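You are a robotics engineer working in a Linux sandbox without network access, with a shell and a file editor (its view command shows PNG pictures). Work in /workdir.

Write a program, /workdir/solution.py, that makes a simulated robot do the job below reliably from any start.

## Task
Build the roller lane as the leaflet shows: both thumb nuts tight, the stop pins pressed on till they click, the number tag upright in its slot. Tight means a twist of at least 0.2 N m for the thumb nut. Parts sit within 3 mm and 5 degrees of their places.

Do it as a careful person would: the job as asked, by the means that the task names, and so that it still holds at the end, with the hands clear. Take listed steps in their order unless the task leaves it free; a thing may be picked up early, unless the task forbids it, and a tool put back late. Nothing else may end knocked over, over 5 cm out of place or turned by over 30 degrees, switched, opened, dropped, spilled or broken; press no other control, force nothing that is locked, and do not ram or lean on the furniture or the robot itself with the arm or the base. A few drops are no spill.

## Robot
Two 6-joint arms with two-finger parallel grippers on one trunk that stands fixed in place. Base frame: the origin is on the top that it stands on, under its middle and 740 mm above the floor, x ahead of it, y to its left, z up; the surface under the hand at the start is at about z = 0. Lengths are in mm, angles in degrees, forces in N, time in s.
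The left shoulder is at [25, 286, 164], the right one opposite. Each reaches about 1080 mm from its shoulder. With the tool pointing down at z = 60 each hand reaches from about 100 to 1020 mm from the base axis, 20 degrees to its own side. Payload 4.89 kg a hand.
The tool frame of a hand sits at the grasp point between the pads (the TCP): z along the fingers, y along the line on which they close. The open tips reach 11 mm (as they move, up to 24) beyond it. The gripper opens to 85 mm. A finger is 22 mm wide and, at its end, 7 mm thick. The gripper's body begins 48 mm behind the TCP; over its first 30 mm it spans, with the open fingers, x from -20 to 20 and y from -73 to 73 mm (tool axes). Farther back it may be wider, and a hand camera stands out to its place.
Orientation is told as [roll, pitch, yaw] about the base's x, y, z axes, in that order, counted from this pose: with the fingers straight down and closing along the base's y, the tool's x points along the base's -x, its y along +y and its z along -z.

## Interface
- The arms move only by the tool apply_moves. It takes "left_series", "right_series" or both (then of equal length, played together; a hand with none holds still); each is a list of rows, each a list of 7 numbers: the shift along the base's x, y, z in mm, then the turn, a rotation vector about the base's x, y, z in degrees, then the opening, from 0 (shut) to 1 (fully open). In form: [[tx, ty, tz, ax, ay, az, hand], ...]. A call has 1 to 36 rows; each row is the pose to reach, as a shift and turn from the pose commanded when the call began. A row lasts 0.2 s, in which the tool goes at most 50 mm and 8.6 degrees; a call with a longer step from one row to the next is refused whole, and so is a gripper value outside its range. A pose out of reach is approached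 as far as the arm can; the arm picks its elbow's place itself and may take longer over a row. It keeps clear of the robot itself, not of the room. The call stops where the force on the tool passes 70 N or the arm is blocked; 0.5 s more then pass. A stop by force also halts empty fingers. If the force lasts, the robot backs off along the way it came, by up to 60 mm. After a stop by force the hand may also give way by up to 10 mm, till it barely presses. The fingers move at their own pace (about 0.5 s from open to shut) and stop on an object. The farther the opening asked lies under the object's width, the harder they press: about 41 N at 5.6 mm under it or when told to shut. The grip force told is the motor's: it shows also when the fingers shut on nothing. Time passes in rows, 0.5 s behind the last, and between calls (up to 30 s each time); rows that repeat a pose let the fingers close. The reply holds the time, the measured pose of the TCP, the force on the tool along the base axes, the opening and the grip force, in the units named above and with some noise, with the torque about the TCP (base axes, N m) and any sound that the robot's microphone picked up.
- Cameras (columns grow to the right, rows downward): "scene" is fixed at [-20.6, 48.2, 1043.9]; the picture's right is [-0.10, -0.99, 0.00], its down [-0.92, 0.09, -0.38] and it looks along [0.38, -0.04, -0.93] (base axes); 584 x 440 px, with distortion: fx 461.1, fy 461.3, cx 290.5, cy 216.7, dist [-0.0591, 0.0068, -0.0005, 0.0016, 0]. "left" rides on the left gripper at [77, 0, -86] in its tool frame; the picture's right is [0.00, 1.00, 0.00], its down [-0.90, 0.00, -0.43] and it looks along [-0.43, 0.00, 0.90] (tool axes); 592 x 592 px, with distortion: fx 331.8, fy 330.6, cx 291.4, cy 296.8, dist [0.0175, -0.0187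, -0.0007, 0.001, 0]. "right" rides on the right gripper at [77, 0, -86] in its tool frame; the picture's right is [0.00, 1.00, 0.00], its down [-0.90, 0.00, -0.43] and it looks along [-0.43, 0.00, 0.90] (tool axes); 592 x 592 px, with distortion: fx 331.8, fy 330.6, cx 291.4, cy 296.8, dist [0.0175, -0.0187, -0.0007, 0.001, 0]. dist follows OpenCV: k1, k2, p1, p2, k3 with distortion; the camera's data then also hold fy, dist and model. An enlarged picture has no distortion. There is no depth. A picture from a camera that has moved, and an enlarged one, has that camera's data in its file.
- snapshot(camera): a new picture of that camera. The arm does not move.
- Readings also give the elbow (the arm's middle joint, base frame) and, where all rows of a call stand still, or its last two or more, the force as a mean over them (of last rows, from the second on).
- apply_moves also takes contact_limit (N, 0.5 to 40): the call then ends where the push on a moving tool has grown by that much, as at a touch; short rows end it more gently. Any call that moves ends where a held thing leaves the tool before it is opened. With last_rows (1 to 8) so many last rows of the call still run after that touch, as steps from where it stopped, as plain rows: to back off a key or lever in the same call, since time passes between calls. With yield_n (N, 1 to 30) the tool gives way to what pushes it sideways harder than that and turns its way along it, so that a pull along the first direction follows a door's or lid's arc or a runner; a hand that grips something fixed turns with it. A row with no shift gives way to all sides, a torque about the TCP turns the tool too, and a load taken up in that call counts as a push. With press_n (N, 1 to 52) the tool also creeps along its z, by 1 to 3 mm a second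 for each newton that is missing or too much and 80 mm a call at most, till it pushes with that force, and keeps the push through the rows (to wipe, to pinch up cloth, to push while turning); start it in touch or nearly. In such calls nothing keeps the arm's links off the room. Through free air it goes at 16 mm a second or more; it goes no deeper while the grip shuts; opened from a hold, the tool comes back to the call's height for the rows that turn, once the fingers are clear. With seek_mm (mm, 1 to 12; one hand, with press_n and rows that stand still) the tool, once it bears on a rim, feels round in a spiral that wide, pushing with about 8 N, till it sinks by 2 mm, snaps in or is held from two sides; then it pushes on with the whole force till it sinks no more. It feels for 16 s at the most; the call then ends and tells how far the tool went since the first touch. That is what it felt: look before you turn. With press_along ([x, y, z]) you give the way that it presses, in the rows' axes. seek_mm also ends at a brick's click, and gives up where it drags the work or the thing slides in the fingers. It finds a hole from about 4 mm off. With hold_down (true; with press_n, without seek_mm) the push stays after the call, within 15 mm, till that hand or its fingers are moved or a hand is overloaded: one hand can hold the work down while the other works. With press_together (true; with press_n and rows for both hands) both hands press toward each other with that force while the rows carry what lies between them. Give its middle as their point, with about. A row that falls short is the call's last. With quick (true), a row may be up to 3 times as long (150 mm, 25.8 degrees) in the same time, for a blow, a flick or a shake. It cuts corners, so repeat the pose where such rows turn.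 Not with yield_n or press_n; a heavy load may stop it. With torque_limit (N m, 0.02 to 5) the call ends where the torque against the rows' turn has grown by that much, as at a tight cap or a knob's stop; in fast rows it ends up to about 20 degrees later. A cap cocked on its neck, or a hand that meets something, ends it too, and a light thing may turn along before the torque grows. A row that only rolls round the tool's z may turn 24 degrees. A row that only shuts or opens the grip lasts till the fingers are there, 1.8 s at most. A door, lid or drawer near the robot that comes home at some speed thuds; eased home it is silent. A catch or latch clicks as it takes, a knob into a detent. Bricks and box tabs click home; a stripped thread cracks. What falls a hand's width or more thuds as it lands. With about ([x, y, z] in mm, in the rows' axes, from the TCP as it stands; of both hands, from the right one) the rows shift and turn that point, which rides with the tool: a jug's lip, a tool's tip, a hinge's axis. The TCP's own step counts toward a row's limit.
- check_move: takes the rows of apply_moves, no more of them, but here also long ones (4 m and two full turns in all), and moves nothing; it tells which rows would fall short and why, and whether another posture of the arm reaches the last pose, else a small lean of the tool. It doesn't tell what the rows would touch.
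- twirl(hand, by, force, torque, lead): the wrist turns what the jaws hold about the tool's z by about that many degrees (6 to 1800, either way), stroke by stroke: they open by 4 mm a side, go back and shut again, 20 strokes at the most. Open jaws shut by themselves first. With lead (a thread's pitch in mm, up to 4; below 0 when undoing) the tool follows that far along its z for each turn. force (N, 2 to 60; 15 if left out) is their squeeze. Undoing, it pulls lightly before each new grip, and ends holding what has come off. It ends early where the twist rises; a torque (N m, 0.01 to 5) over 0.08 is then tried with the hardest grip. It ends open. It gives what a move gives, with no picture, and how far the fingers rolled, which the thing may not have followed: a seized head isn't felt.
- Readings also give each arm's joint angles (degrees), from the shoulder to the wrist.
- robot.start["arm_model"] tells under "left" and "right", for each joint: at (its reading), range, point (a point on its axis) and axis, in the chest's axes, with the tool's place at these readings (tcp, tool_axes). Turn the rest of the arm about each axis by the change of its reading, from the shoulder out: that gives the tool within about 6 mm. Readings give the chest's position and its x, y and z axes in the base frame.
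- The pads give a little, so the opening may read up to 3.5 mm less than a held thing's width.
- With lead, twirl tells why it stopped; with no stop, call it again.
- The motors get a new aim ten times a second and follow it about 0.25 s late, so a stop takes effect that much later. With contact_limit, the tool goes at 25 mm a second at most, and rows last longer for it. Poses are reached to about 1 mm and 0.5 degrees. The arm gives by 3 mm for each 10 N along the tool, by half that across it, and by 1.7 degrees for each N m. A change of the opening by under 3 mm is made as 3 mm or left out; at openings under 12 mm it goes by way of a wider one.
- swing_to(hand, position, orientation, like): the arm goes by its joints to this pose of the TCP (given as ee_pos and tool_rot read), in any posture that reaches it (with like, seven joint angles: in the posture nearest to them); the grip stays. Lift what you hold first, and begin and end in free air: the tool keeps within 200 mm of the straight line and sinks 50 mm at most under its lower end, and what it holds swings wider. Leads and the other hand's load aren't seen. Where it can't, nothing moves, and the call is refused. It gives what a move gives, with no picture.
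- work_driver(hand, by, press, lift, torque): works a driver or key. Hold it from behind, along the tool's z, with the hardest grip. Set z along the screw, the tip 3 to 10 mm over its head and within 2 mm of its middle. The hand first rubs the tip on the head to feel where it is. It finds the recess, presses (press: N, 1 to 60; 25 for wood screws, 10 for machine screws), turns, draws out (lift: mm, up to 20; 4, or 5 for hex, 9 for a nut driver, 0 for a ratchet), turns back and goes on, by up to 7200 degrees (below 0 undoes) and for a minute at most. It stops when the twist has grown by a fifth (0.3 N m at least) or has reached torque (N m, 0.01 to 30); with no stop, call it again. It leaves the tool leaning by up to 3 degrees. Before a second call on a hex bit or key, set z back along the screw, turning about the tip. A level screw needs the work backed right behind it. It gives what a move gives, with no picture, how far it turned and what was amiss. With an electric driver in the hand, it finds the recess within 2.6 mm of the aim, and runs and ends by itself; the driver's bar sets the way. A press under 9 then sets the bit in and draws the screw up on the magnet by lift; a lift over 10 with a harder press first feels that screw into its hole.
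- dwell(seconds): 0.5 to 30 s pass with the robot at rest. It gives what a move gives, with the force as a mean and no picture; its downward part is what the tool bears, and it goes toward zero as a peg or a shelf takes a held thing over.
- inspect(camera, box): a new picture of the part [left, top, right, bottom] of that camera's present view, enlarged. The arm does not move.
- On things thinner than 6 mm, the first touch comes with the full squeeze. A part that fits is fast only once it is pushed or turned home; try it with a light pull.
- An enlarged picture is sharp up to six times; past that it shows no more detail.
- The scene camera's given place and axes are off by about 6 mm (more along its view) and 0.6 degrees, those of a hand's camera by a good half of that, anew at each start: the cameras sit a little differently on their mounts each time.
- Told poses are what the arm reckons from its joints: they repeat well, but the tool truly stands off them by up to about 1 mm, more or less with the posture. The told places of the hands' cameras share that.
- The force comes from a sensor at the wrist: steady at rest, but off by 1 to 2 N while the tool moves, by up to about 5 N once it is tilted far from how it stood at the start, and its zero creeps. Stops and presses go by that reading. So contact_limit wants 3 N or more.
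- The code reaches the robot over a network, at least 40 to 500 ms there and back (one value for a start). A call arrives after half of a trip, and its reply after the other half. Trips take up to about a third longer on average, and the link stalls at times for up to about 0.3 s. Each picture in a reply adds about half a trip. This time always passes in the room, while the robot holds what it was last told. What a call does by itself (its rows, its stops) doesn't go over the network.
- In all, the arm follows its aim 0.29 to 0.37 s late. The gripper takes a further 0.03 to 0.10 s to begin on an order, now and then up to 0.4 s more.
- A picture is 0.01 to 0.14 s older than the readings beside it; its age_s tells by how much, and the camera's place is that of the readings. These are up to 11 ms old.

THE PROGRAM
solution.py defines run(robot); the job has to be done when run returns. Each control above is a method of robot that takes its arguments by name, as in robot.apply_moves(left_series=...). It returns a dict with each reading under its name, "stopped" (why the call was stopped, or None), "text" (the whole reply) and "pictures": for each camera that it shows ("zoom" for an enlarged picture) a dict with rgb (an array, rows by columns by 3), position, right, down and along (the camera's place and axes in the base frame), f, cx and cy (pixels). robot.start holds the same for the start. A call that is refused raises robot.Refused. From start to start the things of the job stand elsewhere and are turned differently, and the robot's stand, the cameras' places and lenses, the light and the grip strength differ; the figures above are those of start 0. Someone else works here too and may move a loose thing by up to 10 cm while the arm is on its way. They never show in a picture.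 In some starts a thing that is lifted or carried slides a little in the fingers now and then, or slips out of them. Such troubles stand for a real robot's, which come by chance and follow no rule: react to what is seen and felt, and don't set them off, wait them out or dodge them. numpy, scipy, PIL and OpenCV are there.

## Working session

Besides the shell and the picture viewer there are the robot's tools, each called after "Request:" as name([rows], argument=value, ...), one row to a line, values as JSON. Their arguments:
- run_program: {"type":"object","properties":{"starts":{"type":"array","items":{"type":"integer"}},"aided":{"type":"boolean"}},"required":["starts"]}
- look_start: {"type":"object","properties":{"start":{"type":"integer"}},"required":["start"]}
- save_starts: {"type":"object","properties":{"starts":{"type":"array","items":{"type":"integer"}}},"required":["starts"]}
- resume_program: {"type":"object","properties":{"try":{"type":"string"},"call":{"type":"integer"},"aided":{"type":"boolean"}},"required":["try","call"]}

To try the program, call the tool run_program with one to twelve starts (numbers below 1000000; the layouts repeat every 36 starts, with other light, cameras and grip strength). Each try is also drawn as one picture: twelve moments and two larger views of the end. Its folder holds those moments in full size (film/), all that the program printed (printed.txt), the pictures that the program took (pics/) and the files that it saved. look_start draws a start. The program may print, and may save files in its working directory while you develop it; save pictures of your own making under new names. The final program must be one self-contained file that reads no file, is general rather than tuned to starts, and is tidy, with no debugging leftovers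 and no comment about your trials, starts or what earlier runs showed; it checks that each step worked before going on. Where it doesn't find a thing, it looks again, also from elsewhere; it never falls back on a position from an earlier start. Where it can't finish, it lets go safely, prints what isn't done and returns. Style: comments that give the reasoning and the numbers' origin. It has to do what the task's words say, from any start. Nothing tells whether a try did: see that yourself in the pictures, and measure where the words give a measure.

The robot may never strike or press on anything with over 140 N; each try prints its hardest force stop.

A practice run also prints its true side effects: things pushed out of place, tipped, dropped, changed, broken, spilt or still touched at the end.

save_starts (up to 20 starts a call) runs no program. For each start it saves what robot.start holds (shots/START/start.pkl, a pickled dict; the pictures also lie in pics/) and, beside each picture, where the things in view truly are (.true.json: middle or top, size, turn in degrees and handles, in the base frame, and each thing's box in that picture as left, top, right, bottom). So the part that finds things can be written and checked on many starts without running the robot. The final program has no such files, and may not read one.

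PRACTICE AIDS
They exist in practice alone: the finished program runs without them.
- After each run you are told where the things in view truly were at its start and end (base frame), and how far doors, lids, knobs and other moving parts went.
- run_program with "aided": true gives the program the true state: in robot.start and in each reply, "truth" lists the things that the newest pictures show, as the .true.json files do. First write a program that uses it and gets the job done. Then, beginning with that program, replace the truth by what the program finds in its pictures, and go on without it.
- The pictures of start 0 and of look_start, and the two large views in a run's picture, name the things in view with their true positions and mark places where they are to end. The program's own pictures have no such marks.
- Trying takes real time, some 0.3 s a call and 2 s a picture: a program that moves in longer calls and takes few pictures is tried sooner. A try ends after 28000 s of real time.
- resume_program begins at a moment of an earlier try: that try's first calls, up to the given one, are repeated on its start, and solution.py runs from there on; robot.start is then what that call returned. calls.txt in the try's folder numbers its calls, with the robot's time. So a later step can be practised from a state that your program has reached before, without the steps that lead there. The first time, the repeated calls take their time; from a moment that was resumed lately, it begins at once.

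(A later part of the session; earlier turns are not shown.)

View /workdir/tmp/m0.png

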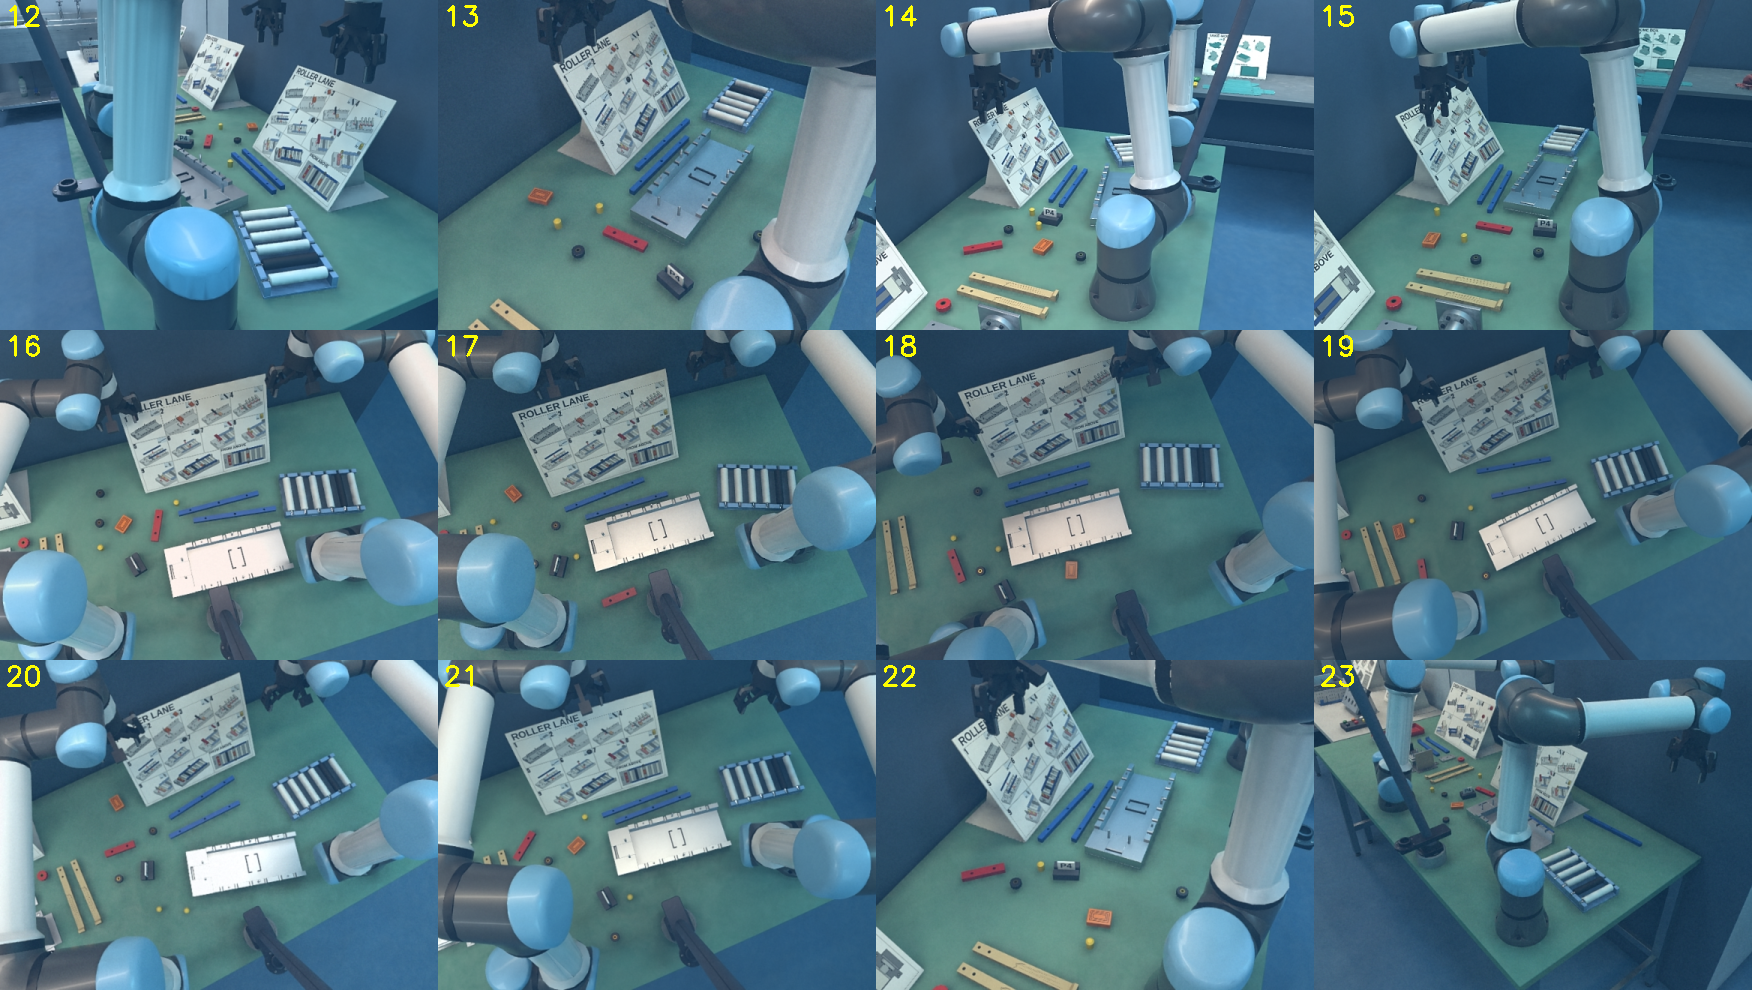

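View /workdir/tmp/m1.png

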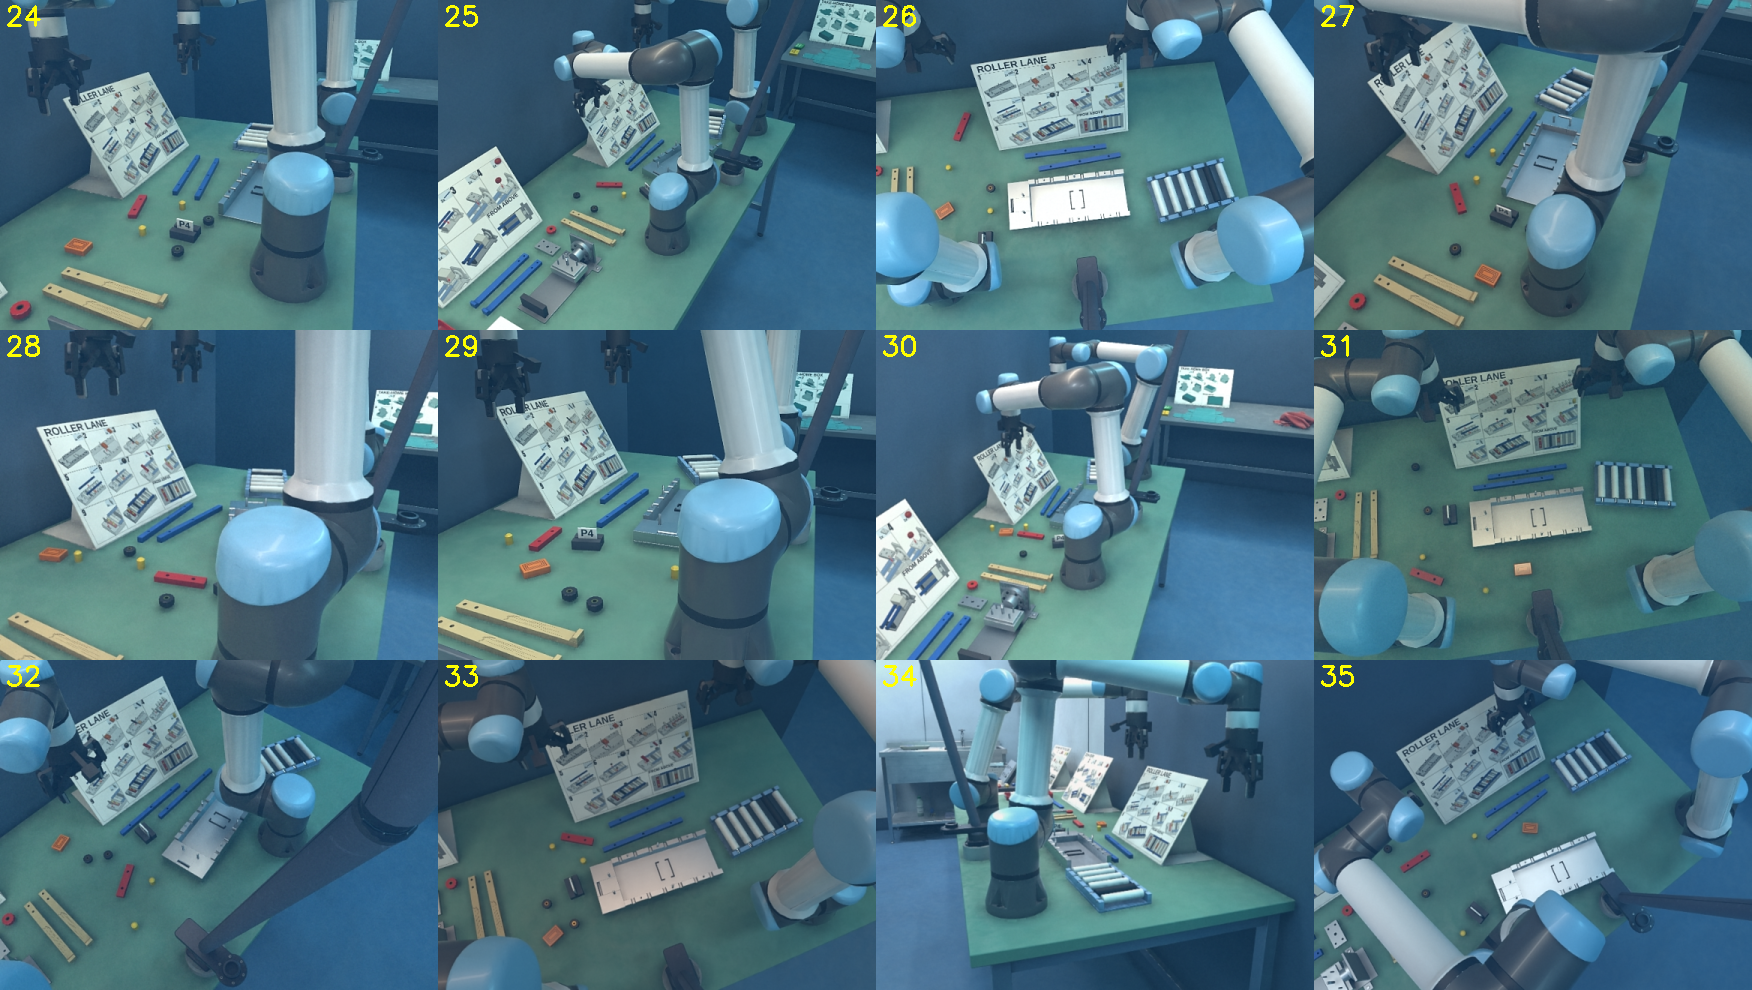

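```bash
cd /workdir; cat > solution.py <<'EOF'
import numpy as np, cv2
def run(robot):
    boxes=[[240,60,440,200],[245,85,345,130],[335,78,435,123],[248,120,348,165],[332,113,432,158],[250,150,350,195],[330,145,430,190],[240,215,420,325]]
    for i,b in enumerate(boxes):
        r=robot.inspect(camera='scene',box=b)
        p=r['pictures']['zoom']
        print(p['rgb'].shape,{k:v for k,v in p.items() if k!='rgb'})
    print(r['text'])
    print([m for m in dir(robot) if not m.startswith('_')])
EOF
```

```text
(no output)
```

Request:
run_program(starts=[0], aided=true)

```text
start 0: the program ran to its end; ended at 2 s after 8 calls; force stops 0; side effects: none; picture: runs/003_start0/film.png
truly, at the start (base frame, mm): lane frame middle [250.0, -63.0, 33.0], turned -88.0 degrees; tag reader middle [83.0, 128.0, 8.0], turned -38.0 degrees; lane roller middle [245.0, -309.0, 24.0], turned -63.0 degrees; brake roller middle [320.0, -459.0, 24.0], turned -63.0 degrees; lane roller middle [264.0, -346.0, 24.0], turned -63.0 degrees; lane roller middle [283.0, -384.0, 24.0], turned -63.0 degrees; lane roller middle [301.0, -421.0, 24.0], turned -63.0 degrees; lane roller middle [339.0, -496.0, 24.0], turned -63.0 degrees; guide rail middle [376.0, 35.0, 7.0], turned -90.0 degrees; guide rail middle [411.0, -3.0, 7.0], turned -90.0 degrees; stop bar middle [454.0, 244.0, 6.0], turned -116.0 degrees; number tag middle [267.0, 175.0, 24.0], turned -2.0 degrees; thumb nut middle [407.0, 333.0, 9.0], turned -124.0 degrees; stop pin middle [232.0, 303.0, 11.0], turned 123.0 degrees; thumb nut middle [341.0, 269.0, 9.0], turned 39.0 degrees; stop pin middle [334.0, 167.0, 11.0], turned 50.0 degrees
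truly, at the end (base frame, mm): lane frame middle [250.0, -63.0, 33.0], turned -88.0 degrees; tag reader middle [83.0, 128.0, 8.0], turned -38.0 degrees; lane roller middle [245.0, -309.0, 24.0], turned -63.0 degrees; brake roller middle [320.0, -459.0, 24.0], turned -63.0 degrees; lane roller middle [264.0, -346.0, 24.0], turned -63.0 degrees; lane roller middle [283.0, -384.0, 24.0], turned -63.0 degrees; lane roller middle [301.0, -421.0, 24.0], turned -63.0 degrees; lane roller middle [339.0, -496.0, 24.0], turned -63.0 degrees; guide rail middle [376.0, 35.0, 7.0], turned -90.0 degrees; guide rail middle [411.0, -3.0, 7.0], turned -90.0 degrees; stop bar middle [454.0, 244.0, 6.0], turned -116.0 degrees; number tag middle [267.0, 175.0, 24.0], turned -2.0 degrees; thumb nut middle [407.0, 333.0, 9.0], turned -124.0 degrees; stop pin middle [232.0, 303.0, 11.0], turned 123.0 degrees; thumb nut middle [341.0, 269.0, 9.0], turned 39.0 degrees; stop pin middle [334.0, 167.0, 11.0], turned 50.0 degrees
(443, 584, 3) {'position': array([ -20.6,   48.2, 1043.9]), 'right': array([-0.1019, -0.9948,  0.    ]), 'down': array([-0.9211,  0.0943, -0.3778]), 'along': array([ 0.3758, -0.0385, -0.9259]), 'f': 1332.6, 'cx': 147.3, 'cy': 474.3, 'age_s': 0.028}
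(443, 584, 3) {'position': array([ -20.6,   48.2, 1043.9]), 'right': array([-0.1019, -0.9948,  0.    ]), 'down': array([-0.9211,  0.0943, -0.3778]), 'along': array([ 0.3758, -0.0385, -0.9259]), 'f': 2680.0, 'cx': 266.2, 'cy': 858.3, 'age_s': 0.028}
(443, 584, 3) {'position': array([ -20.6,   48.2, 1043.9]), 'right': array([-0.1019, -0.9948,  0.    ]), 'down': array([-0.9211,  0.0943, -0.3778]), 'along': array([ 0.3758, -0.0385, -0.9259]), 'f': 2661.9, 'cx': -257.6, 'cy': 896.4, 'age_s': 0.027}
(443, 584, 3) {'position': array([ -20.6,   48.2, 1043.9]), 'right': array([-0.1019, -0.9948,  0.    ]), 'down': array([-0.9211,  0.0943, -0.3778]), 'along': array([ 0.3758, -0.0385, -0.9259]), 'f': 2684.6, 'cx': 248.2, 'cy': 654.1, 'age_s': 0.051}
(443, 584, 3) {'position': array([ -20.6,   48.2, 1043.9]), 'right': array([-0.1019, -0.9948,  0.    ]), 'down': array([-0.9211,  0.0943, -0.3778]), 'along': array([ 0.3758, -0.0385, -0.9259]), 'f': 2668.7, 'cx': -240.5, 'cy': 693.5, 'age_s': 0.05}
(443, 584, 3) {'position': array([ -20.6,   48.2, 1043.9]), 'right': array([-0.1019, -0.9948,  0.    ]), 'down': array([-0.9211,  0.0943, -0.3778]), 'along': array([ 0.3758, -0.0385, -0.9259]), 'f': 2689.1, 'cx': 236.7, 'cy': 479.2, 'age_s': 0.04}
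(443, 584, 3) {'position': array([ -20.6,   48.2, 1043.9]), 'right': array([-0.1019, -0.9948,  0.    ]), 'down': array([-0.9211,  0.0943, -0.3778]), 'along': array([ 0.3758, -0.0385, -0.9259]), 'f': 2673.2, 'cx': -229.0, 'cy': 507.6, 'age_s': 0.029}
(443, 584, 3) {'position': array([ -20.6,   48.2, 1043.9]), 'right': array([-0.1019, -0.9948,  0.    ]), 'down': array([-0.9211,  0.0943, -0.3778]), 'along': array([ 0.3758, -0.0385, -0.9259]), 'f': 1487.0, 'cx': 163.5, 'cy': 48.1, 'age_s': 0.039}
3.22 times; it has an f, cx and cy of its own
['Refused', 'start']
```

```bash
cd /workdir; ls -R runs/003_start0; python3 -c "
import cv2,numpy as np,glob
f=sorted(glob.glob('runs/003_start0/pics/*zoom*.png'))
print(f)
ims=[cv2.imread(x) for x in f]
cv2.imwrite('tmp/m0.png',np.vstack([np.hstack(ims[1:3]),np.hstack(ims[3:5]),np.hstack(ims[5:7])]))
"
```

```text
runs/003_start0:
calls.txt
film
film.png
pics
printed.txt
solution.py

runs/003_start0/film:
00_0s.png
01_0s.png
02_0s.png
03_0s.png
04_0s.png
05_0s.png
06_2s.png
07_2s.png
08_2s.png
09_2s.png
10_2s.png
11_2s.png

runs/003_start0/pics:
000_left.json
000_left.png
000_right.json
000_right.png
000_scene.json
000_scene.png
001_zoom.json
001_zoom.png
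002_zoom.json
002_zoom.png
003_zoom.json
003_zoom.png
004_zoom.json
004_zoom.png
005_zoom.json
005_zoom.png
006_zoom.json
006_zoom.png
007_zoom.json
007_zoom.png
008_zoom.json
008_zoom.png
['runs/003_start0/pics/001_zoom.png', 'runs/003_start0/pics/002_zoom.png', 'runs/003_start0/pics/003_zoom.png', 'runs/003_start0/pics/004_zoom.png', 'runs/003_start0/pics/005_zoom.png', 'runs/003_start0/pics/006_zoom.png', 'runs/003_start0/pics/007_zoom.png', 'runs/003_start0/pics/008_zoom.png']
```

View /workdir/tmp/m0.png

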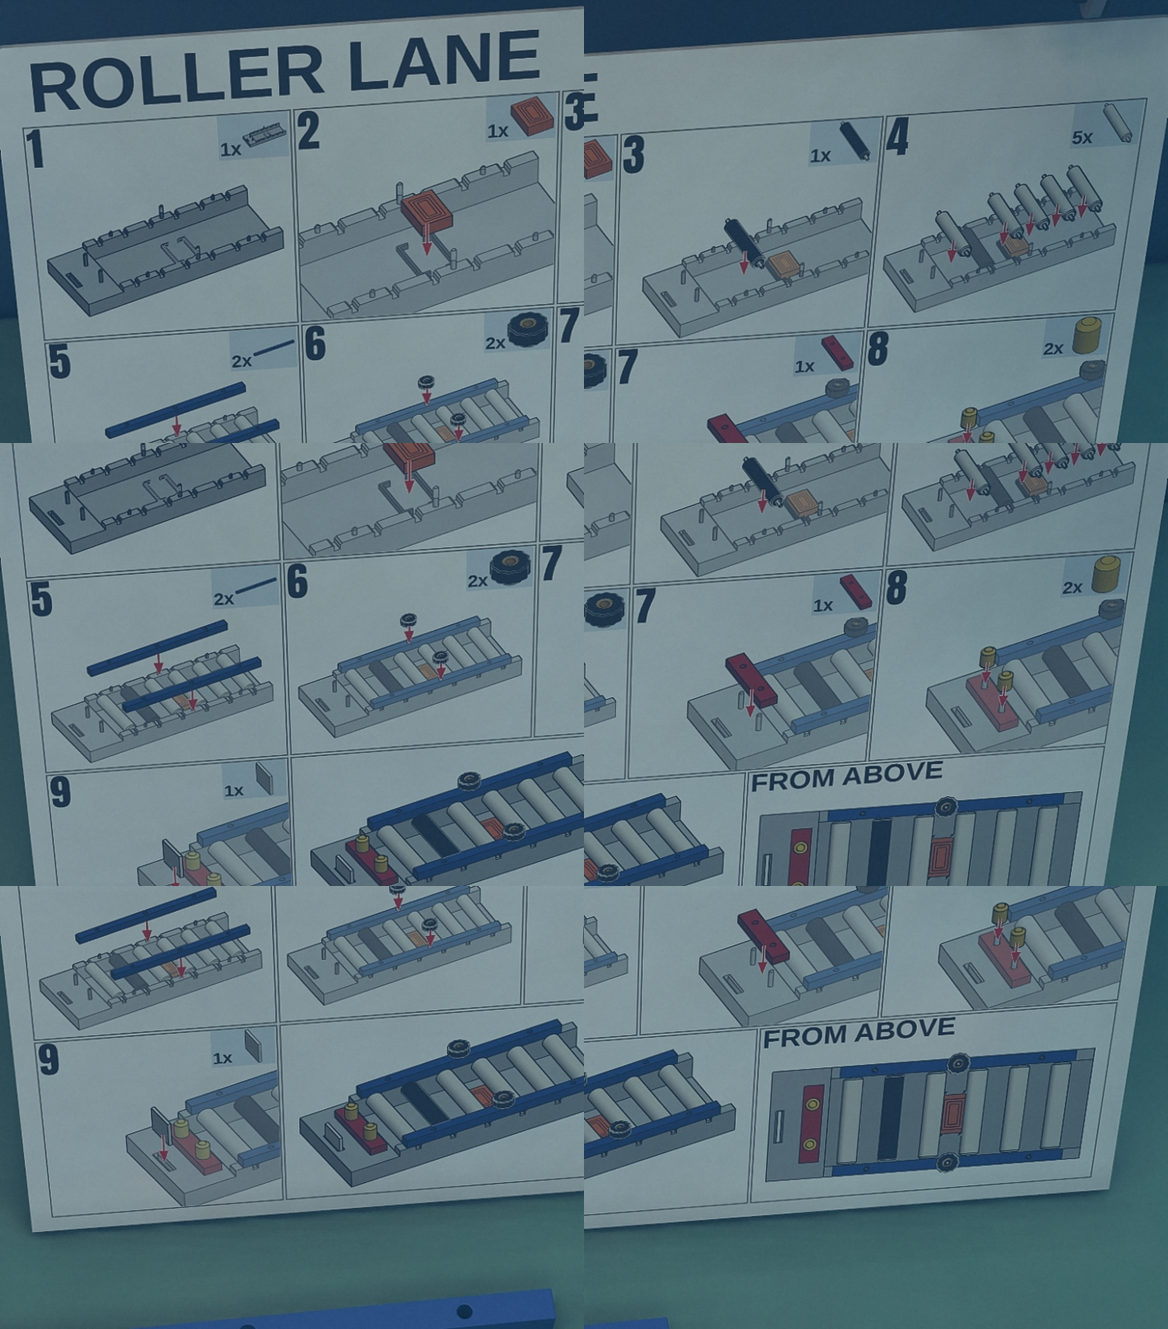

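View /workdir/runs/003_start0/film.png

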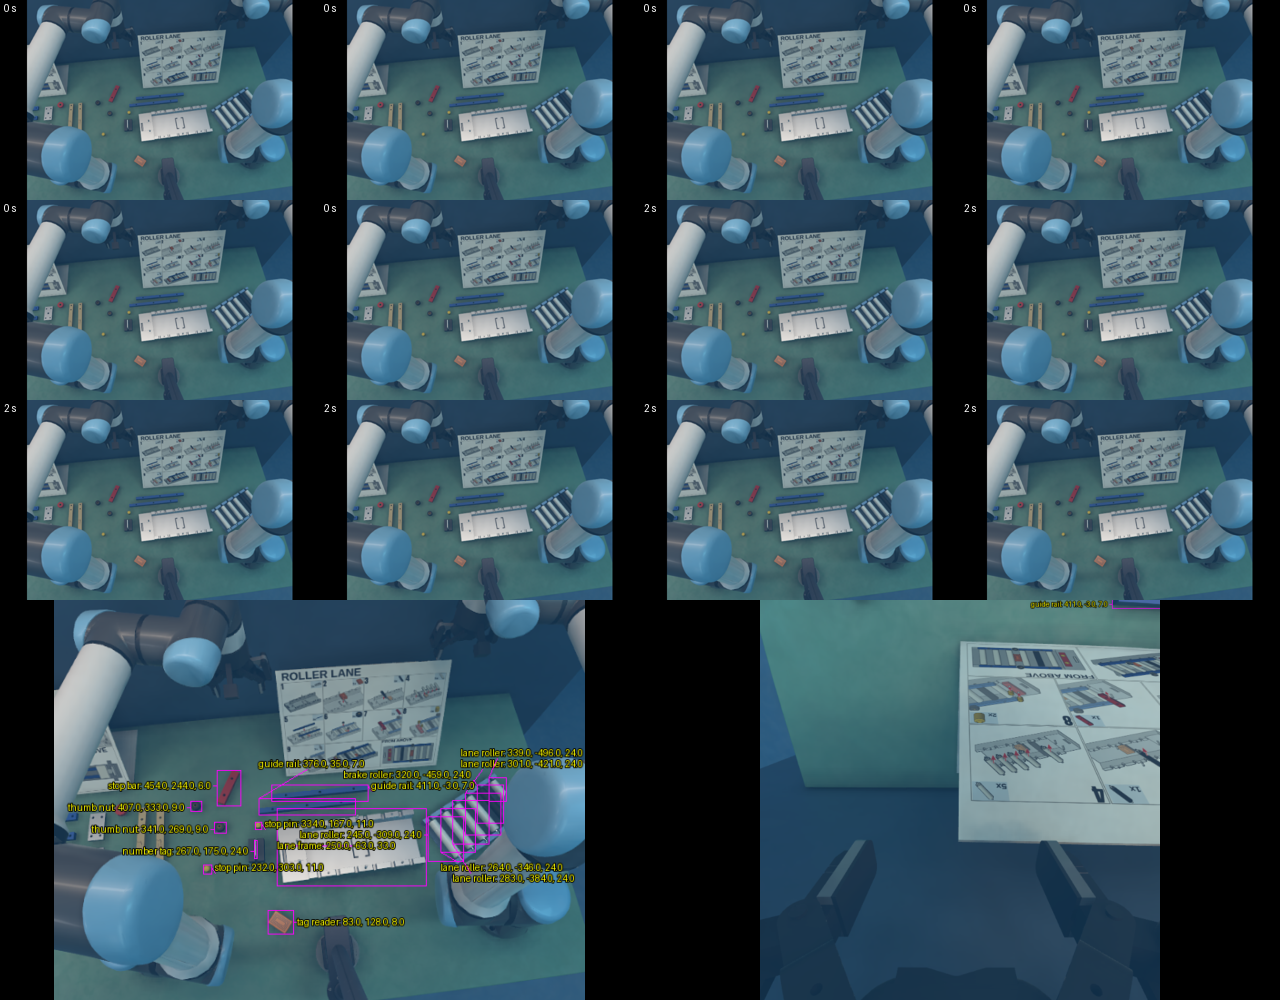

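```bash
cd /workdir; cat > solution.py <<'EOF'
import numpy as np, cv2, time
from scipy.spatial.transform import Rotation as Rot
R0=np.diag([-1.,1,-1])
def toolR(rpy): return Rot.from_euler('xyz',rpy,degrees=True).as_matrix()@R0
def run(robot):
    st=robot.start
    cur={h:(np.array(st[h+'_ee_pos']),toolR(st[h+'_tool_rot'])) for h in('left','right')}
    def go(h,p,rpy,op=1):
        p0,Q0=cur[h]; Q=toolR(rpy); p=np.array(p,float)
        rv=Rot.from_matrix(Q@Q0.T).as_rotvec(degrees=True)
        n=int(max(np.ceil(np.linalg.norm(p-p0)/40),np.ceil(np.linalg.norm(rv)/8),1))
        rows=[[*((p-p0)*k/n),*(rv*k/n),op] for k in range(1,n+1)]
        print(robot.check_move(**{h+'_series':rows}))
        t=time.time()
        r=robot.apply_moves(**{h+'_series':rows})
        print(time.time()-t, r['text'], list(r.keys()), list(r['pictures'].keys()))
        cur[h]=(p,Q)
        return r
    go('left',[400,100,330],[0,0,0])
    go('left',[260,0,250],[0,25,0])
    r=robot.snapshot(camera='left'); print(r['text'],r.keys())
    go('left',[260,50,120],[0,25,0])
    r=robot.snapshot(camera='left')
    r=robot.inspect(camera='left',box=[148,100,444,396])
    go('left',[260,-100,120],[0,25,0])
    r=robot.snapshot(camera='left')
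    print(r['truth'])
EOF
```

```text
(no output)
```

Request:
run_program(starts=[0], aided=true)

```text
start 0: the program ran to its end; ended at 8 s after 12 calls; force stops 0; side effects: none; picture: runs/004_start0/film.png
truly, at the start (base frame, mm): lane frame middle [250.0, -63.0, 33.0], turned -88.0 degrees; tag reader middle [83.0, 128.0, 8.0], turned -38.0 degrees; lane roller middle [245.0, -309.0, 24.0], turned -63.0 degrees; brake roller middle [320.0, -459.0, 24.0], turned -63.0 degrees; lane roller middle [264.0, -346.0, 24.0], turned -63.0 degrees; lane roller middle [283.0, -384.0, 24.0], turned -63.0 degrees; lane roller middle [301.0, -421.0, 24.0], turned -63.0 degrees; lane roller middle [339.0, -496.0, 24.0], turned -63.0 degrees; guide rail middle [376.0, 35.0, 7.0], turned -90.0 degrees; guide rail middle [411.0, -3.0, 7.0], turned -90.0 degrees; stop bar middle [454.0, 244.0, 6.0], turned -116.0 degrees; number tag middle [267.0, 175.0, 24.0], turned -2.0 degrees; thumb nut middle [407.0, 333.0, 9.0], turned -124.0 degrees; stop pin middle [232.0, 303.0, 11.0], turned 123.0 degrees; thumb nut middle [341.0, 269.0, 9.0], turned 39.0 degrees; stop pin middle [334.0, 167.0, 11.0], turned 50.0 degrees
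truly, at the end (base frame, mm): lane frame middle [250.0, -63.0, 33.0], turned -88.0 degrees; tag reader middle [83.0, 128.0, 8.0], turned -38.0 degrees; lane roller middle [245.0, -309.0, 24.0], turned -63.0 degrees; brake roller middle [320.0, -459.0, 24.0], turned -63.0 degrees; lane roller middle [264.0, -346.0, 24.0], turned -63.0 degrees; lane roller middle [283.0, -384.0, 24.0], turned -63.0 degrees; lane roller middle [301.0, -421.0, 24.0], turned -63.0 degrees; lane roller middle [339.0, -496.0, 24.0], turned -63.0 degrees; guide rail middle [376.0, 35.0, 7.0], turned -90.0 degrees; guide rail middle [411.0, -3.0, 7.0], turned -90.0 degrees; stop bar middle [454.0, 244.0, 6.0], turned -116.0 degrees; number tag middle [267.0, 175.0, 24.0], turned -2.0 degrees; stop pin middle [232.0, 303.0, 11.0], turned 123.0 degrees; thumb nut middle [341.0, 269.0, 9.0], turned 39.0 degrees; stop pin middle [334.0, 167.0, 11.0], turned 50.0 degrees; tag holder middle [267.0, 175.0, 10.0], turned -92.0 degrees
ipper_force', 'left_joint angles', 'left_elbow', 'right_ee_pos', 'right_tool_rot', 'right_wrist_force', 'right_ft_torque', 'right_opening', 'right_gripper_force', 'right_joint angles', 'right_elbow', "left joints allow a turn about the tool's z of", 'chest position', 'chest axes', 'truth', 'pictures'] []
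[{'name': 'lane frame', 'centre': [250.0, -63.0, 33.0], 'size': [355.0, 142.0, 66.0], 'yaw': -88.0, 'tilt': 0, 'foot_top_z': [0.0, 66.0]}, {'name': 'tag reader', 'centre': [83.0, 128.0, 8.0], 'size': [34.0, 50.0, 15.0], 'yaw': -38.0, 'tilt': 0, 'foot_top_z': [0.0, 15.0]}, {'name': 'lane roller', 'centre': [245.0, -309.0, 24.0], 'size': [22.0, 138.0, 22.0], 'yaw': -63.0, 'tilt': 15, 'foot_top_z': [10.0, 37.0]}, {'name': 'brake roller', 'centre': [320.0, -459.0, 24.0], 'size': [22.0, 138.0, 22.0], 'yaw': -63.0, 'tilt': 15, 'foot_top_z': [10.0, 37.0]}, {'name': 'lane roller', 'centre': [264.0, -346.0, 24.0], 'size': [22.0, 138.0, 22.0], 'yaw': -63.0, 'tilt': 15, 'foot_top_z': [10.0, 37.0]}, {'name': 'lane roller', 'centre': [283.0, -384.0, 24.0], 'size': [22.0, 138.0, 22.0], 'yaw': -63.0, 'tilt': 15, 'foot_top_z': [10.0, 37.0]}, {'name': 'lane roller', 'centre': [301.0, -421.0, 24.0], 'size': [22.0, 138.0, 22.0], 'yaw': -63.0, 'tilt': 15, 'foot_top_z': [10.0, 37.0]}, {'name': 'lane roller', 'centre': [339.0, -496.0, 24.0], 'size': [22.0, 138.0, 22.0], 'yaw': -63.0, 'tilt': 15, 'foot_top_z': [10.0, 37.0]}, {'name': 'guide rail', 'centre': [376.0, 35.0, 7.0], 'size': [260.0, 14.0, 14.0], 'yaw': -90.0, 'tilt': 0, 'foot_top_z': [0.0, 14.0]}, {'name': 'guide rail', 'centre': [411.0, -3.0, 7.0], 'size': [260.0, 14.0, 14.0], 'yaw': -90.0, 'tilt': 0, 'foot_top_z': [0.0, 14.0]}, {'name': 'stop bar', 'centre': [454.0, 244.0, 6.0], 'size': [22.0, 100.0, 12.0], 'yaw': -116.0, 'tilt': 0, 'foot_top_z': [0.0, 12.0]}, {'name': 'number tag', 'centre': [267.0, 175.0, 24.0], 'size': [40.0, 4.0, 36.0], 'yaw': -2.0, 'tilt': 0, 'foot_top_z': [6.0, 42.0]}, {'name': 'thumb nut', 'centre': [407.0, 333.0, 9.0], 'size': [26.0, 26.0, 17.0], 'yaw': -124.0, 'tilt': 0, 'foot_top_z': [0.0, 17.0]}, {'name':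 'stop pin', 'centre': [232.0, 303.0, 11.0], 'size': [16.0, 16.0, 22.0], 'yaw': 123.0, 'tilt': 0, 'foot_top_z': [0.0, 22.0]}, {'name': 'thumb nut', 'centre': [341.0, 269.0, 9.0], 'size': [26.0, 26.0, 17.0], 'yaw': 39.0, 'tilt': 0, 'foot_top_z': [0.0, 17.0]}, {'name': 'stop pin', 'centre': [334.0, 167.0, 11.0], 'size': [16.0, 16.0, 22.0], 'yaw': 50.0, 'tilt': 0, 'foot_top_z': [0.0, 22.0]}]
```

```bash
cd /workdir; head -c 4500 runs/004_start0/printed.txt; cat runs/004_start0/calls.txt | cut -c1-200; ls runs/004_start0/pics; python3 -c "
import cv2,numpy as np,glob
f=sorted(glob.glob('runs/004_start0/pics/*.png'))[3:]
print(f)
ims=[cv2.imread(x) for x in f]
print([i.shape for i in ims])
cv2.imwrite('tmp/m0.png',np.vstack([np.hstack(ims[0:2]),np.hstack(ims[2:4])]))
"
```

```text
{'stopped': None, 'text': 'every row is in reach', 'every row is in reach': '', 'truth': [{'name': 'lane frame', 'centre': [250.0, -63.0, 33.0], 'size': [355.0, 142.0, 66.0], 'yaw': -88.0, 'tilt': 0, 'foot_top_z': [0.0, 66.0]}, {'name': 'tag reader', 'centre': [83.0, 128.0, 8.0], 'size': [34.0, 50.0, 15.0], 'yaw': -38.0, 'tilt': 0, 'foot_top_z': [0.0, 15.0]}, {'name': 'lane roller', 'centre': [245.0, -309.0, 24.0], 'size': [22.0, 138.0, 22.0], 'yaw': -63.0, 'tilt': 15, 'foot_top_z': [10.0, 37.0]}, {'name': 'brake roller', 'centre': [320.0, -459.0, 24.0], 'size': [22.0, 138.0, 22.0], 'yaw': -63.0, 'tilt': 15, 'foot_top_z': [10.0, 37.0]}, {'name': 'lane roller', 'centre': [264.0, -346.0, 24.0], 'size': [22.0, 138.0, 22.0], 'yaw': -63.0, 'tilt': 15, 'foot_top_z': [10.0, 37.0]}, {'name': 'lane roller', 'centre': [283.0, -384.0, 24.0], 'size': [22.0, 138.0, 22.0], 'yaw': -63.0, 'tilt': 15, 'foot_top_z': [10.0, 37.0]}, {'name': 'lane roller', 'centre': [301.0, -421.0, 24.0], 'size': [22.0, 138.0, 22.0],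 'yaw': -63.0, 'tilt': 15, 'foot_top_z': [10.0, 37.0]}, {'name': 'lane roller', 'centre': [339.0, -496.0, 24.0], 'size': [22.0, 138.0, 22.0], 'yaw': -63.0, 'tilt': 15, 'foot_top_z': [10.0, 37.0]}, {'name': 'guide rail', 'centre': [376.0, 35.0, 7.0], 'size': [260.0, 14.0, 14.0], 'yaw': -90.0, 'tilt': 0, 'foot_top_z': [0.0, 14.0]}, {'name': 'guide rail', 'centre': [411.0, -3.0, 7.0], 'size': [260.0, 14.0, 14.0], 'yaw': -90.0, 'tilt': 0, 'foot_top_z': [0.0, 14.0]}, {'name': 'stop bar', 'centre': [454.0, 244.0, 6.0], 'size': [22.0, 100.0, 12.0], 'yaw': -116.0, 'tilt': 0, 'foot_top_z': [0.0, 12.0]}, {'name': 'number tag', 'centre': [267.0, 175.0, 24.0], 'size': [40.0, 4.0, 36.0], 'yaw': -2.0, 'tilt': 0, 'foot_top_z': [6.0, 42.0]}, {'name': 'thumb nut', 'centre': [407.0, 333.0, 9.0], 'size': [26.0, 26.0, 17.0], 'yaw': -124.0, 'tilt': 0, 'foot_top_z': [0.0, 17.0]}, {'name': 'stop pin', 'centre': [232.0, 303.0, 11.0], 'size': [16.0, 16.0, 22.0], 'yaw': 123.0, 'tilt': 0, 'foot_top_z': [0.0, 22.0]}, {'name': 'thumb nut', 'centre': [341.0, 269.0, 9.0], 'size': [26.0, 26.0, 17.0], 'yaw': 39.0, 'tilt': 0, 'foot_top_z': [0.0, 17.0]}, {'name': 'stop pin', 'centre': [334.0, 167.0, 11.0], 'size': [16.0, 16.0, 22.0], 'yaw': 50.0, 'tilt': 0, 'foot_top_z': [0.0, 22.0]}], 'pictures': {}}
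1.1617538928985596 clock: 1.6
left_ee_pos: [398.9, 99.6, 329.5]
left_tool_rot: [0.1, -0.3, 0.0]
left_wrist_force: [0.3, 0.3, 0.1]
left_ft_torque: [-0.02, 0.04, -0.01]
left_opening: 85.2
left_gripper_force: 0.0
left_joint angles: [26.8, -6.1, 0.0, 98.3, 92.4, 90.2, 26.8]
left_elbow: [16.0, 434.0, 587.2]
right_ee_pos: [604.3, -340.4, 300.3]
right_tool_rot: [0.0, 0.0, 0.1]
right_wrist_force: [0.0, 0.2, 0.0]
right_ft_torque: [-0.03, 0.01, 0.01]
right_opening: 85.2
right_gripper_force: 0.1
right_joint angles: [-5.8, 6.0, 0.0, 90.6, 96.5, 90.0, -5.9]
right_elbow: [105.1, -416.9, 586.9]
left joints allow a turn about the tool's z of: [200.0, -140.0]
chest position: [-0.1, 0.1, 164.0]
chest axes: [[1.0, 0.0001, 0.0], [-0.0001, 1.0, 0.0], [0.0, 0.0, 1.0]] ['stopped', 'text', 'clock', 'left_ee_pos', 'left_tool_rot', 'left_wrist_force', 'left_ft_torque', 'left_opening', 'left_gripper_force', 'left_joint angles', 'left_elbow', 'right_ee_pos', 'right_tool_rot', 'right_wrist_force', 'right_ft_torque', 'right_opening', 'right_gripper_force', 'right_joint angles', 'right_elbow', "left joints allow a turn about the tool's z of", 'chest position', 'chest axes', 'truth', 'pictures'] []
{'stopped': None, 'text': 'every row is in reach', 'every row is in reach': '', 'truth': [{'name': 'lane frame', 'centre': [250.0, -63.0, 33.0], 'size': [355.0, 142.0, 66.0], 'yaw': -88.0, 'tilt': 0, 'foot_top_z': [0.0, 66.0]}, {'name': 'tag reader', 'centre': [83.0, 128.0, 8.0], 'size': [34.0, 50.0, 15.0], 'yaw': -38.0, 'tilt': 0, 'foot_top_z': [0.0, 15.0]}, {'name': 'lane roller', 'centre': [245.0, -309.0, 24.0], 'size': [22.0, 138.0, 22.0], 'yaw': -63.0, 'tilt': 15, 'foot_top_z': [10.0, 37.0]}, {'name': 'brake roller', 'centre': [320.0, -459.0, 24.0], 'size': [22.0, 138.0, 22.0], 'yaw': -63.0, 'tilt': 15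, 'foot_top_z': [10.0, 37.0]}, {'name': 'lane roller', 'centre': [264.0, -346.0, 24.0], 'size': [22.0, 138.0, 22.0], 'yaw': -63.0, 'tilt': 15, 'foot_top_z': [10.0, 37.0]}, {'name': 'lane roller', 'centre': [283.0, -384.0, 24.0], 'size': [22.0, 138.0, 22.0], 'yaw': -63.0, 'tilt': 15, 'foot_top_z': [10.0, 37.0]}, {'name': 'lane roller', 'centre': [301.0, -421.0, 24.0], 'size': [22.0, 138.0, 22.0], '1 0.1 s check_move
2 1.6 s apply_moves
3 1.8 s check_move
4 3.5 s apply_moves
5 3.6 s snapshot
6 3.8 s check_move
7 5.3 s apply_moves
8 5.4 s snapshot
9 5.6 s inspect
10 5.8 s check_move
11 7.3 s apply_moves
12 7.5 s snapshot
000_left.json
000_left.png
000_right.json
000_right.png
000_scene.json
000_scene.png
005_left.json
005_left.png
009_left.json
009_left.png
010_zoom.json
010_zoom.png
013_left.json
013_left.png
['runs/004_start0/pics/005_left.png', 'runs/004_start0/pics/009_left.png', 'runs/004_start0/pics/010_zoom.png', 'runs/004_start0/pics/013_left.png']
[(592, 592, 3), (592, 592, 3), (592, 592, 3), (592, 592, 3)]
```

View /workdir/tmp/m0.png

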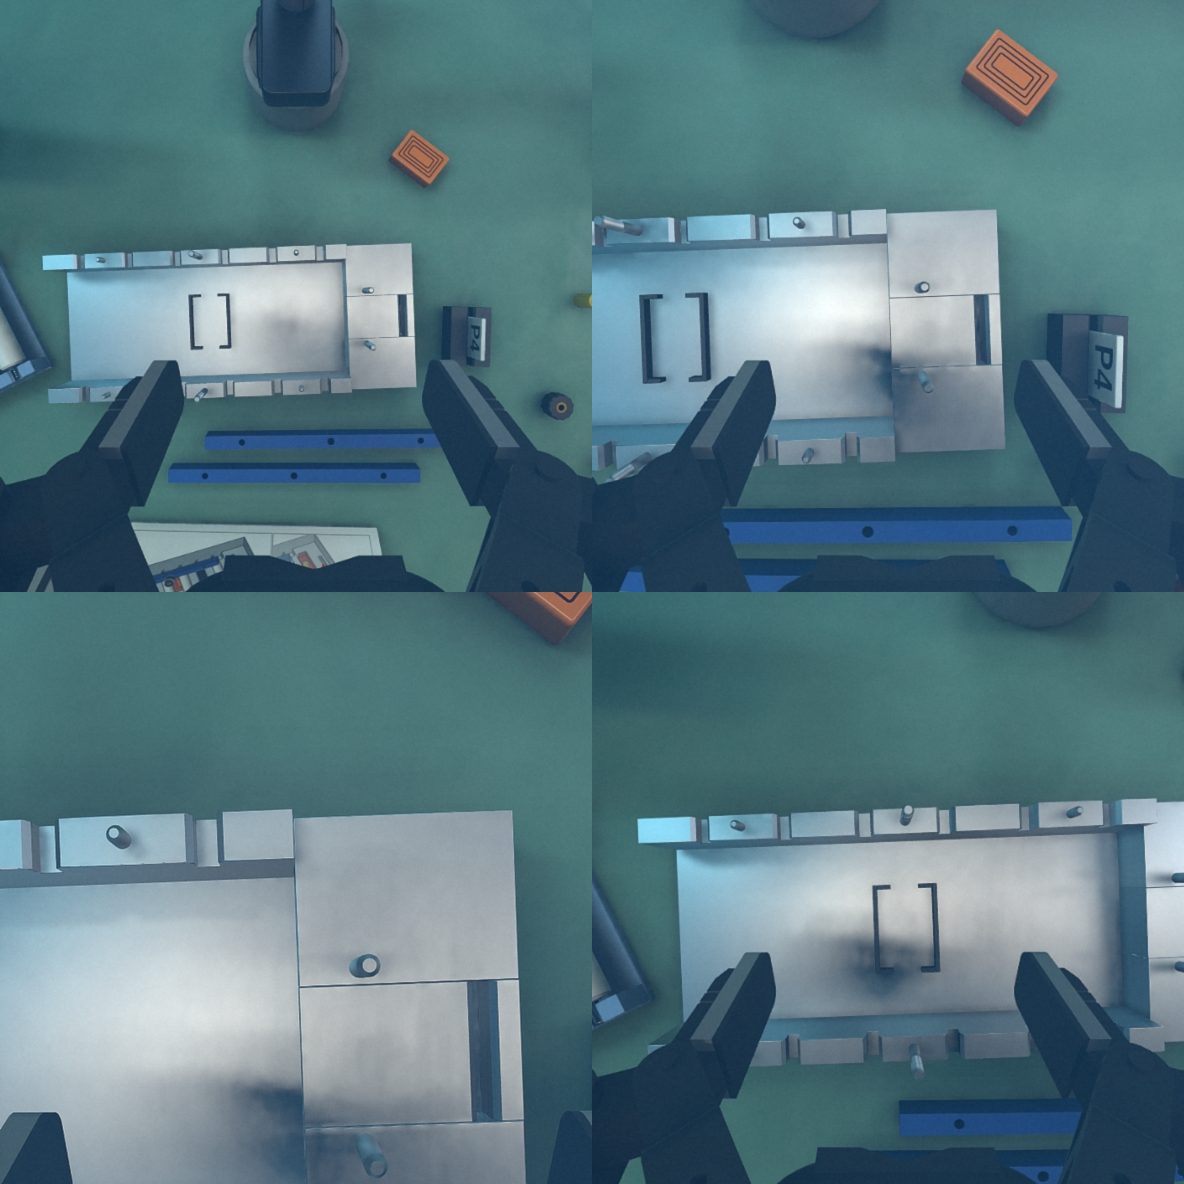

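```bash
cd /workdir; python3 -c "
import json,pickle
seen={}
for i in range(36):
    for c in ('scene','left','right'):
        for t in json.load(open(f'shots/{i}/pics/000_{c}.true.json'))['things']:
            k=(t['name'],tuple(t['size']))
            if k not in seen: seen[k]=1; print(i,t)
            if t['name']=='leaflet': print(i,t['centre'],t['yaw'])
import cv2,numpy as np
ims=[cv2.imread(f'shots/{i}/pics/000_scene.png') for i in (34,30,25,7,23,4)]
cv2.imwrite(f'tmp/m0.png',np.vstack([np.hstack(ims[:3]),np.hstack(ims[3:])]))
"
```

```text
0 {'name': 'lane frame', 'centre': [250.0, -63.0, 33.0], 'size': [355.0, 142.0, 66.0], 'yaw': -88.0, 'tilt': 0, 'foot_top_z': [0.0, 66.0], 'box': [245, 229, 409, 314]}
0 {'name': 'tag reader', 'centre': [83.0, 128.0, 8.0], 'size': [34.0, 50.0, 15.0], 'yaw': -38.0, 'tilt': 0, 'foot_top_z': [0.0, 15.0], 'box': [235, 341, 263, 367]}
0 {'name': 'lane roller', 'centre': [245.0, -309.0, 24.0], 'size': [22.0, 138.0, 22.0], 'yaw': -63.0, 'tilt': 15, 'foot_top_z': [10.0, 37.0], 'box': [411, 238, 450, 287]}
0 {'name': 'brake roller', 'centre': [320.0, -459.0, 24.0], 'size': [22.0, 138.0, 22.0], 'yaw': -63.0, 'tilt': 15, 'foot_top_z': [10.0, 37.0], 'box': [465, 203, 494, 245]}
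0 {'name': 'guide rail', 'centre': [376.0, 35.0, 7.0], 'size': [260.0, 14.0, 14.0], 'yaw': -90.0, 'tilt': 0, 'foot_top_z': [0.0, 14.0], 'box': [225, 218, 331, 236]}
0 {'name': 'stop bar', 'centre': [454.0, 244.0, 6.0], 'size': [22.0, 100.0, 12.0], 'yaw': -116.0, 'tilt': 0, 'foot_top_z': [0.0, 12.0], 'box': [179, 187, 205, 226]}
0 {'name': 'number tag', 'centre': [267.0, 175.0, 24.0], 'size': [40.0, 4.0, 36.0], 'yaw': -2.0, 'tilt': 0, 'foot_top_z': [6.0, 42.0], 'box': [220, 264, 223, 284]}
0 {'name': 'thumb nut', 'centre': [407.0, 333.0, 9.0], 'size': [26.0, 26.0, 17.0], 'yaw': -124.0, 'tilt': 0, 'foot_top_z': [0.0, 17.0], 'box': [150, 221, 162, 232]}
0 {'name': 'stop pin', 'centre': [232.0, 303.0, 11.0], 'size': [16.0, 16.0, 22.0], 'yaw': 123.0, 'tilt': 0, 'foot_top_z': [0.0, 22.0], 'box': [164, 291, 173, 301]}
1 {'name': 'leaflet', 'centre': [586.0, 17.0, 133.0], 'size': [420.0, 193.0, 265.0], 'yaw': -91.0, 'tilt': 0, 'foot_top_z': [0.0, 265.0], 'box': [84, 101, 246, 303]}
1 [586.0, 17.0, 133.0] -91.0
1 [586.0, 17.0, 133.0] -91.0
1 [586.0, 17.0, 133.0] -91.0
3 [601.0, 78.0, 133.0] -92.0
3 [601.0, 78.0, 133.0] -92.0
3 [601.0, 78.0, 133.0] -92.0
8 [583.0, 92.0, 133.0] -90.0
8 [583.0, 92.0, 133.0] -90.0
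8 [583.0, 92.0, 133.0] -90.0
9 [625.0, -20.0, 133.0] -90.0
9 [625.0, -20.0, 133.0] -90.0
9 [625.0, -20.0, 133.0] -90.0
11 [509.0, 8.0, 133.0] -93.0
11 [509.0, 8.0, 133.0] -93.0
11 [509.0, 8.0, 133.0] -93.0
25 [553.0, -30.0, 133.0] -91.0
25 {'name': 'tag holder', 'centre': [236.0, 246.0, 10.0], 'size': [40.0, 60.0, 20.0], 'yaw': -116.0, 'tilt': 0, 'foot_top_z': [0.0, 20.0], 'box': [268, 245, 283, 267]}
25 [553.0, -30.0, 133.0] -91.0
25 [553.0, -30.0, 133.0] -91.0
26 [545.0, 36.0, 133.0] -88.0
26 [545.0, 36.0, 133.0] -88.0
26 [545.0, 36.0, 133.0] -88.0
27 [565.0, 48.0, 133.0] -91.0
27 [565.0, 48.0, 133.0] -91.0
27 [565.0, 48.0, 133.0] -91.0
28 [615.0, 19.0, 133.0] -92.0
28 [615.0, 19.0, 133.0] -92.0
28 [615.0, 19.0, 133.0] -92.0
30 [498.0, -10.0, 133.0] -93.0
30 [498.0, -10.0, 133.0] -93.0
30 [498.0, -10.0, 133.0] -93.0
34 [625.0, -70.0, 133.0] -90.0
34 {'name': 'roller holder', 'centre': [300.0, -396.0, 14.0], 'size': [250.0, 142.0, 28.0], 'yaw': -87.0, 'tilt': 0, 'foot_top_z': [0.0, 28.0], 'box': [253, 270, 368, 338]}
34 [625.0, -70.0, 133.0] -90.0
34 [625.0, -70.0, 133.0] -90.0
```

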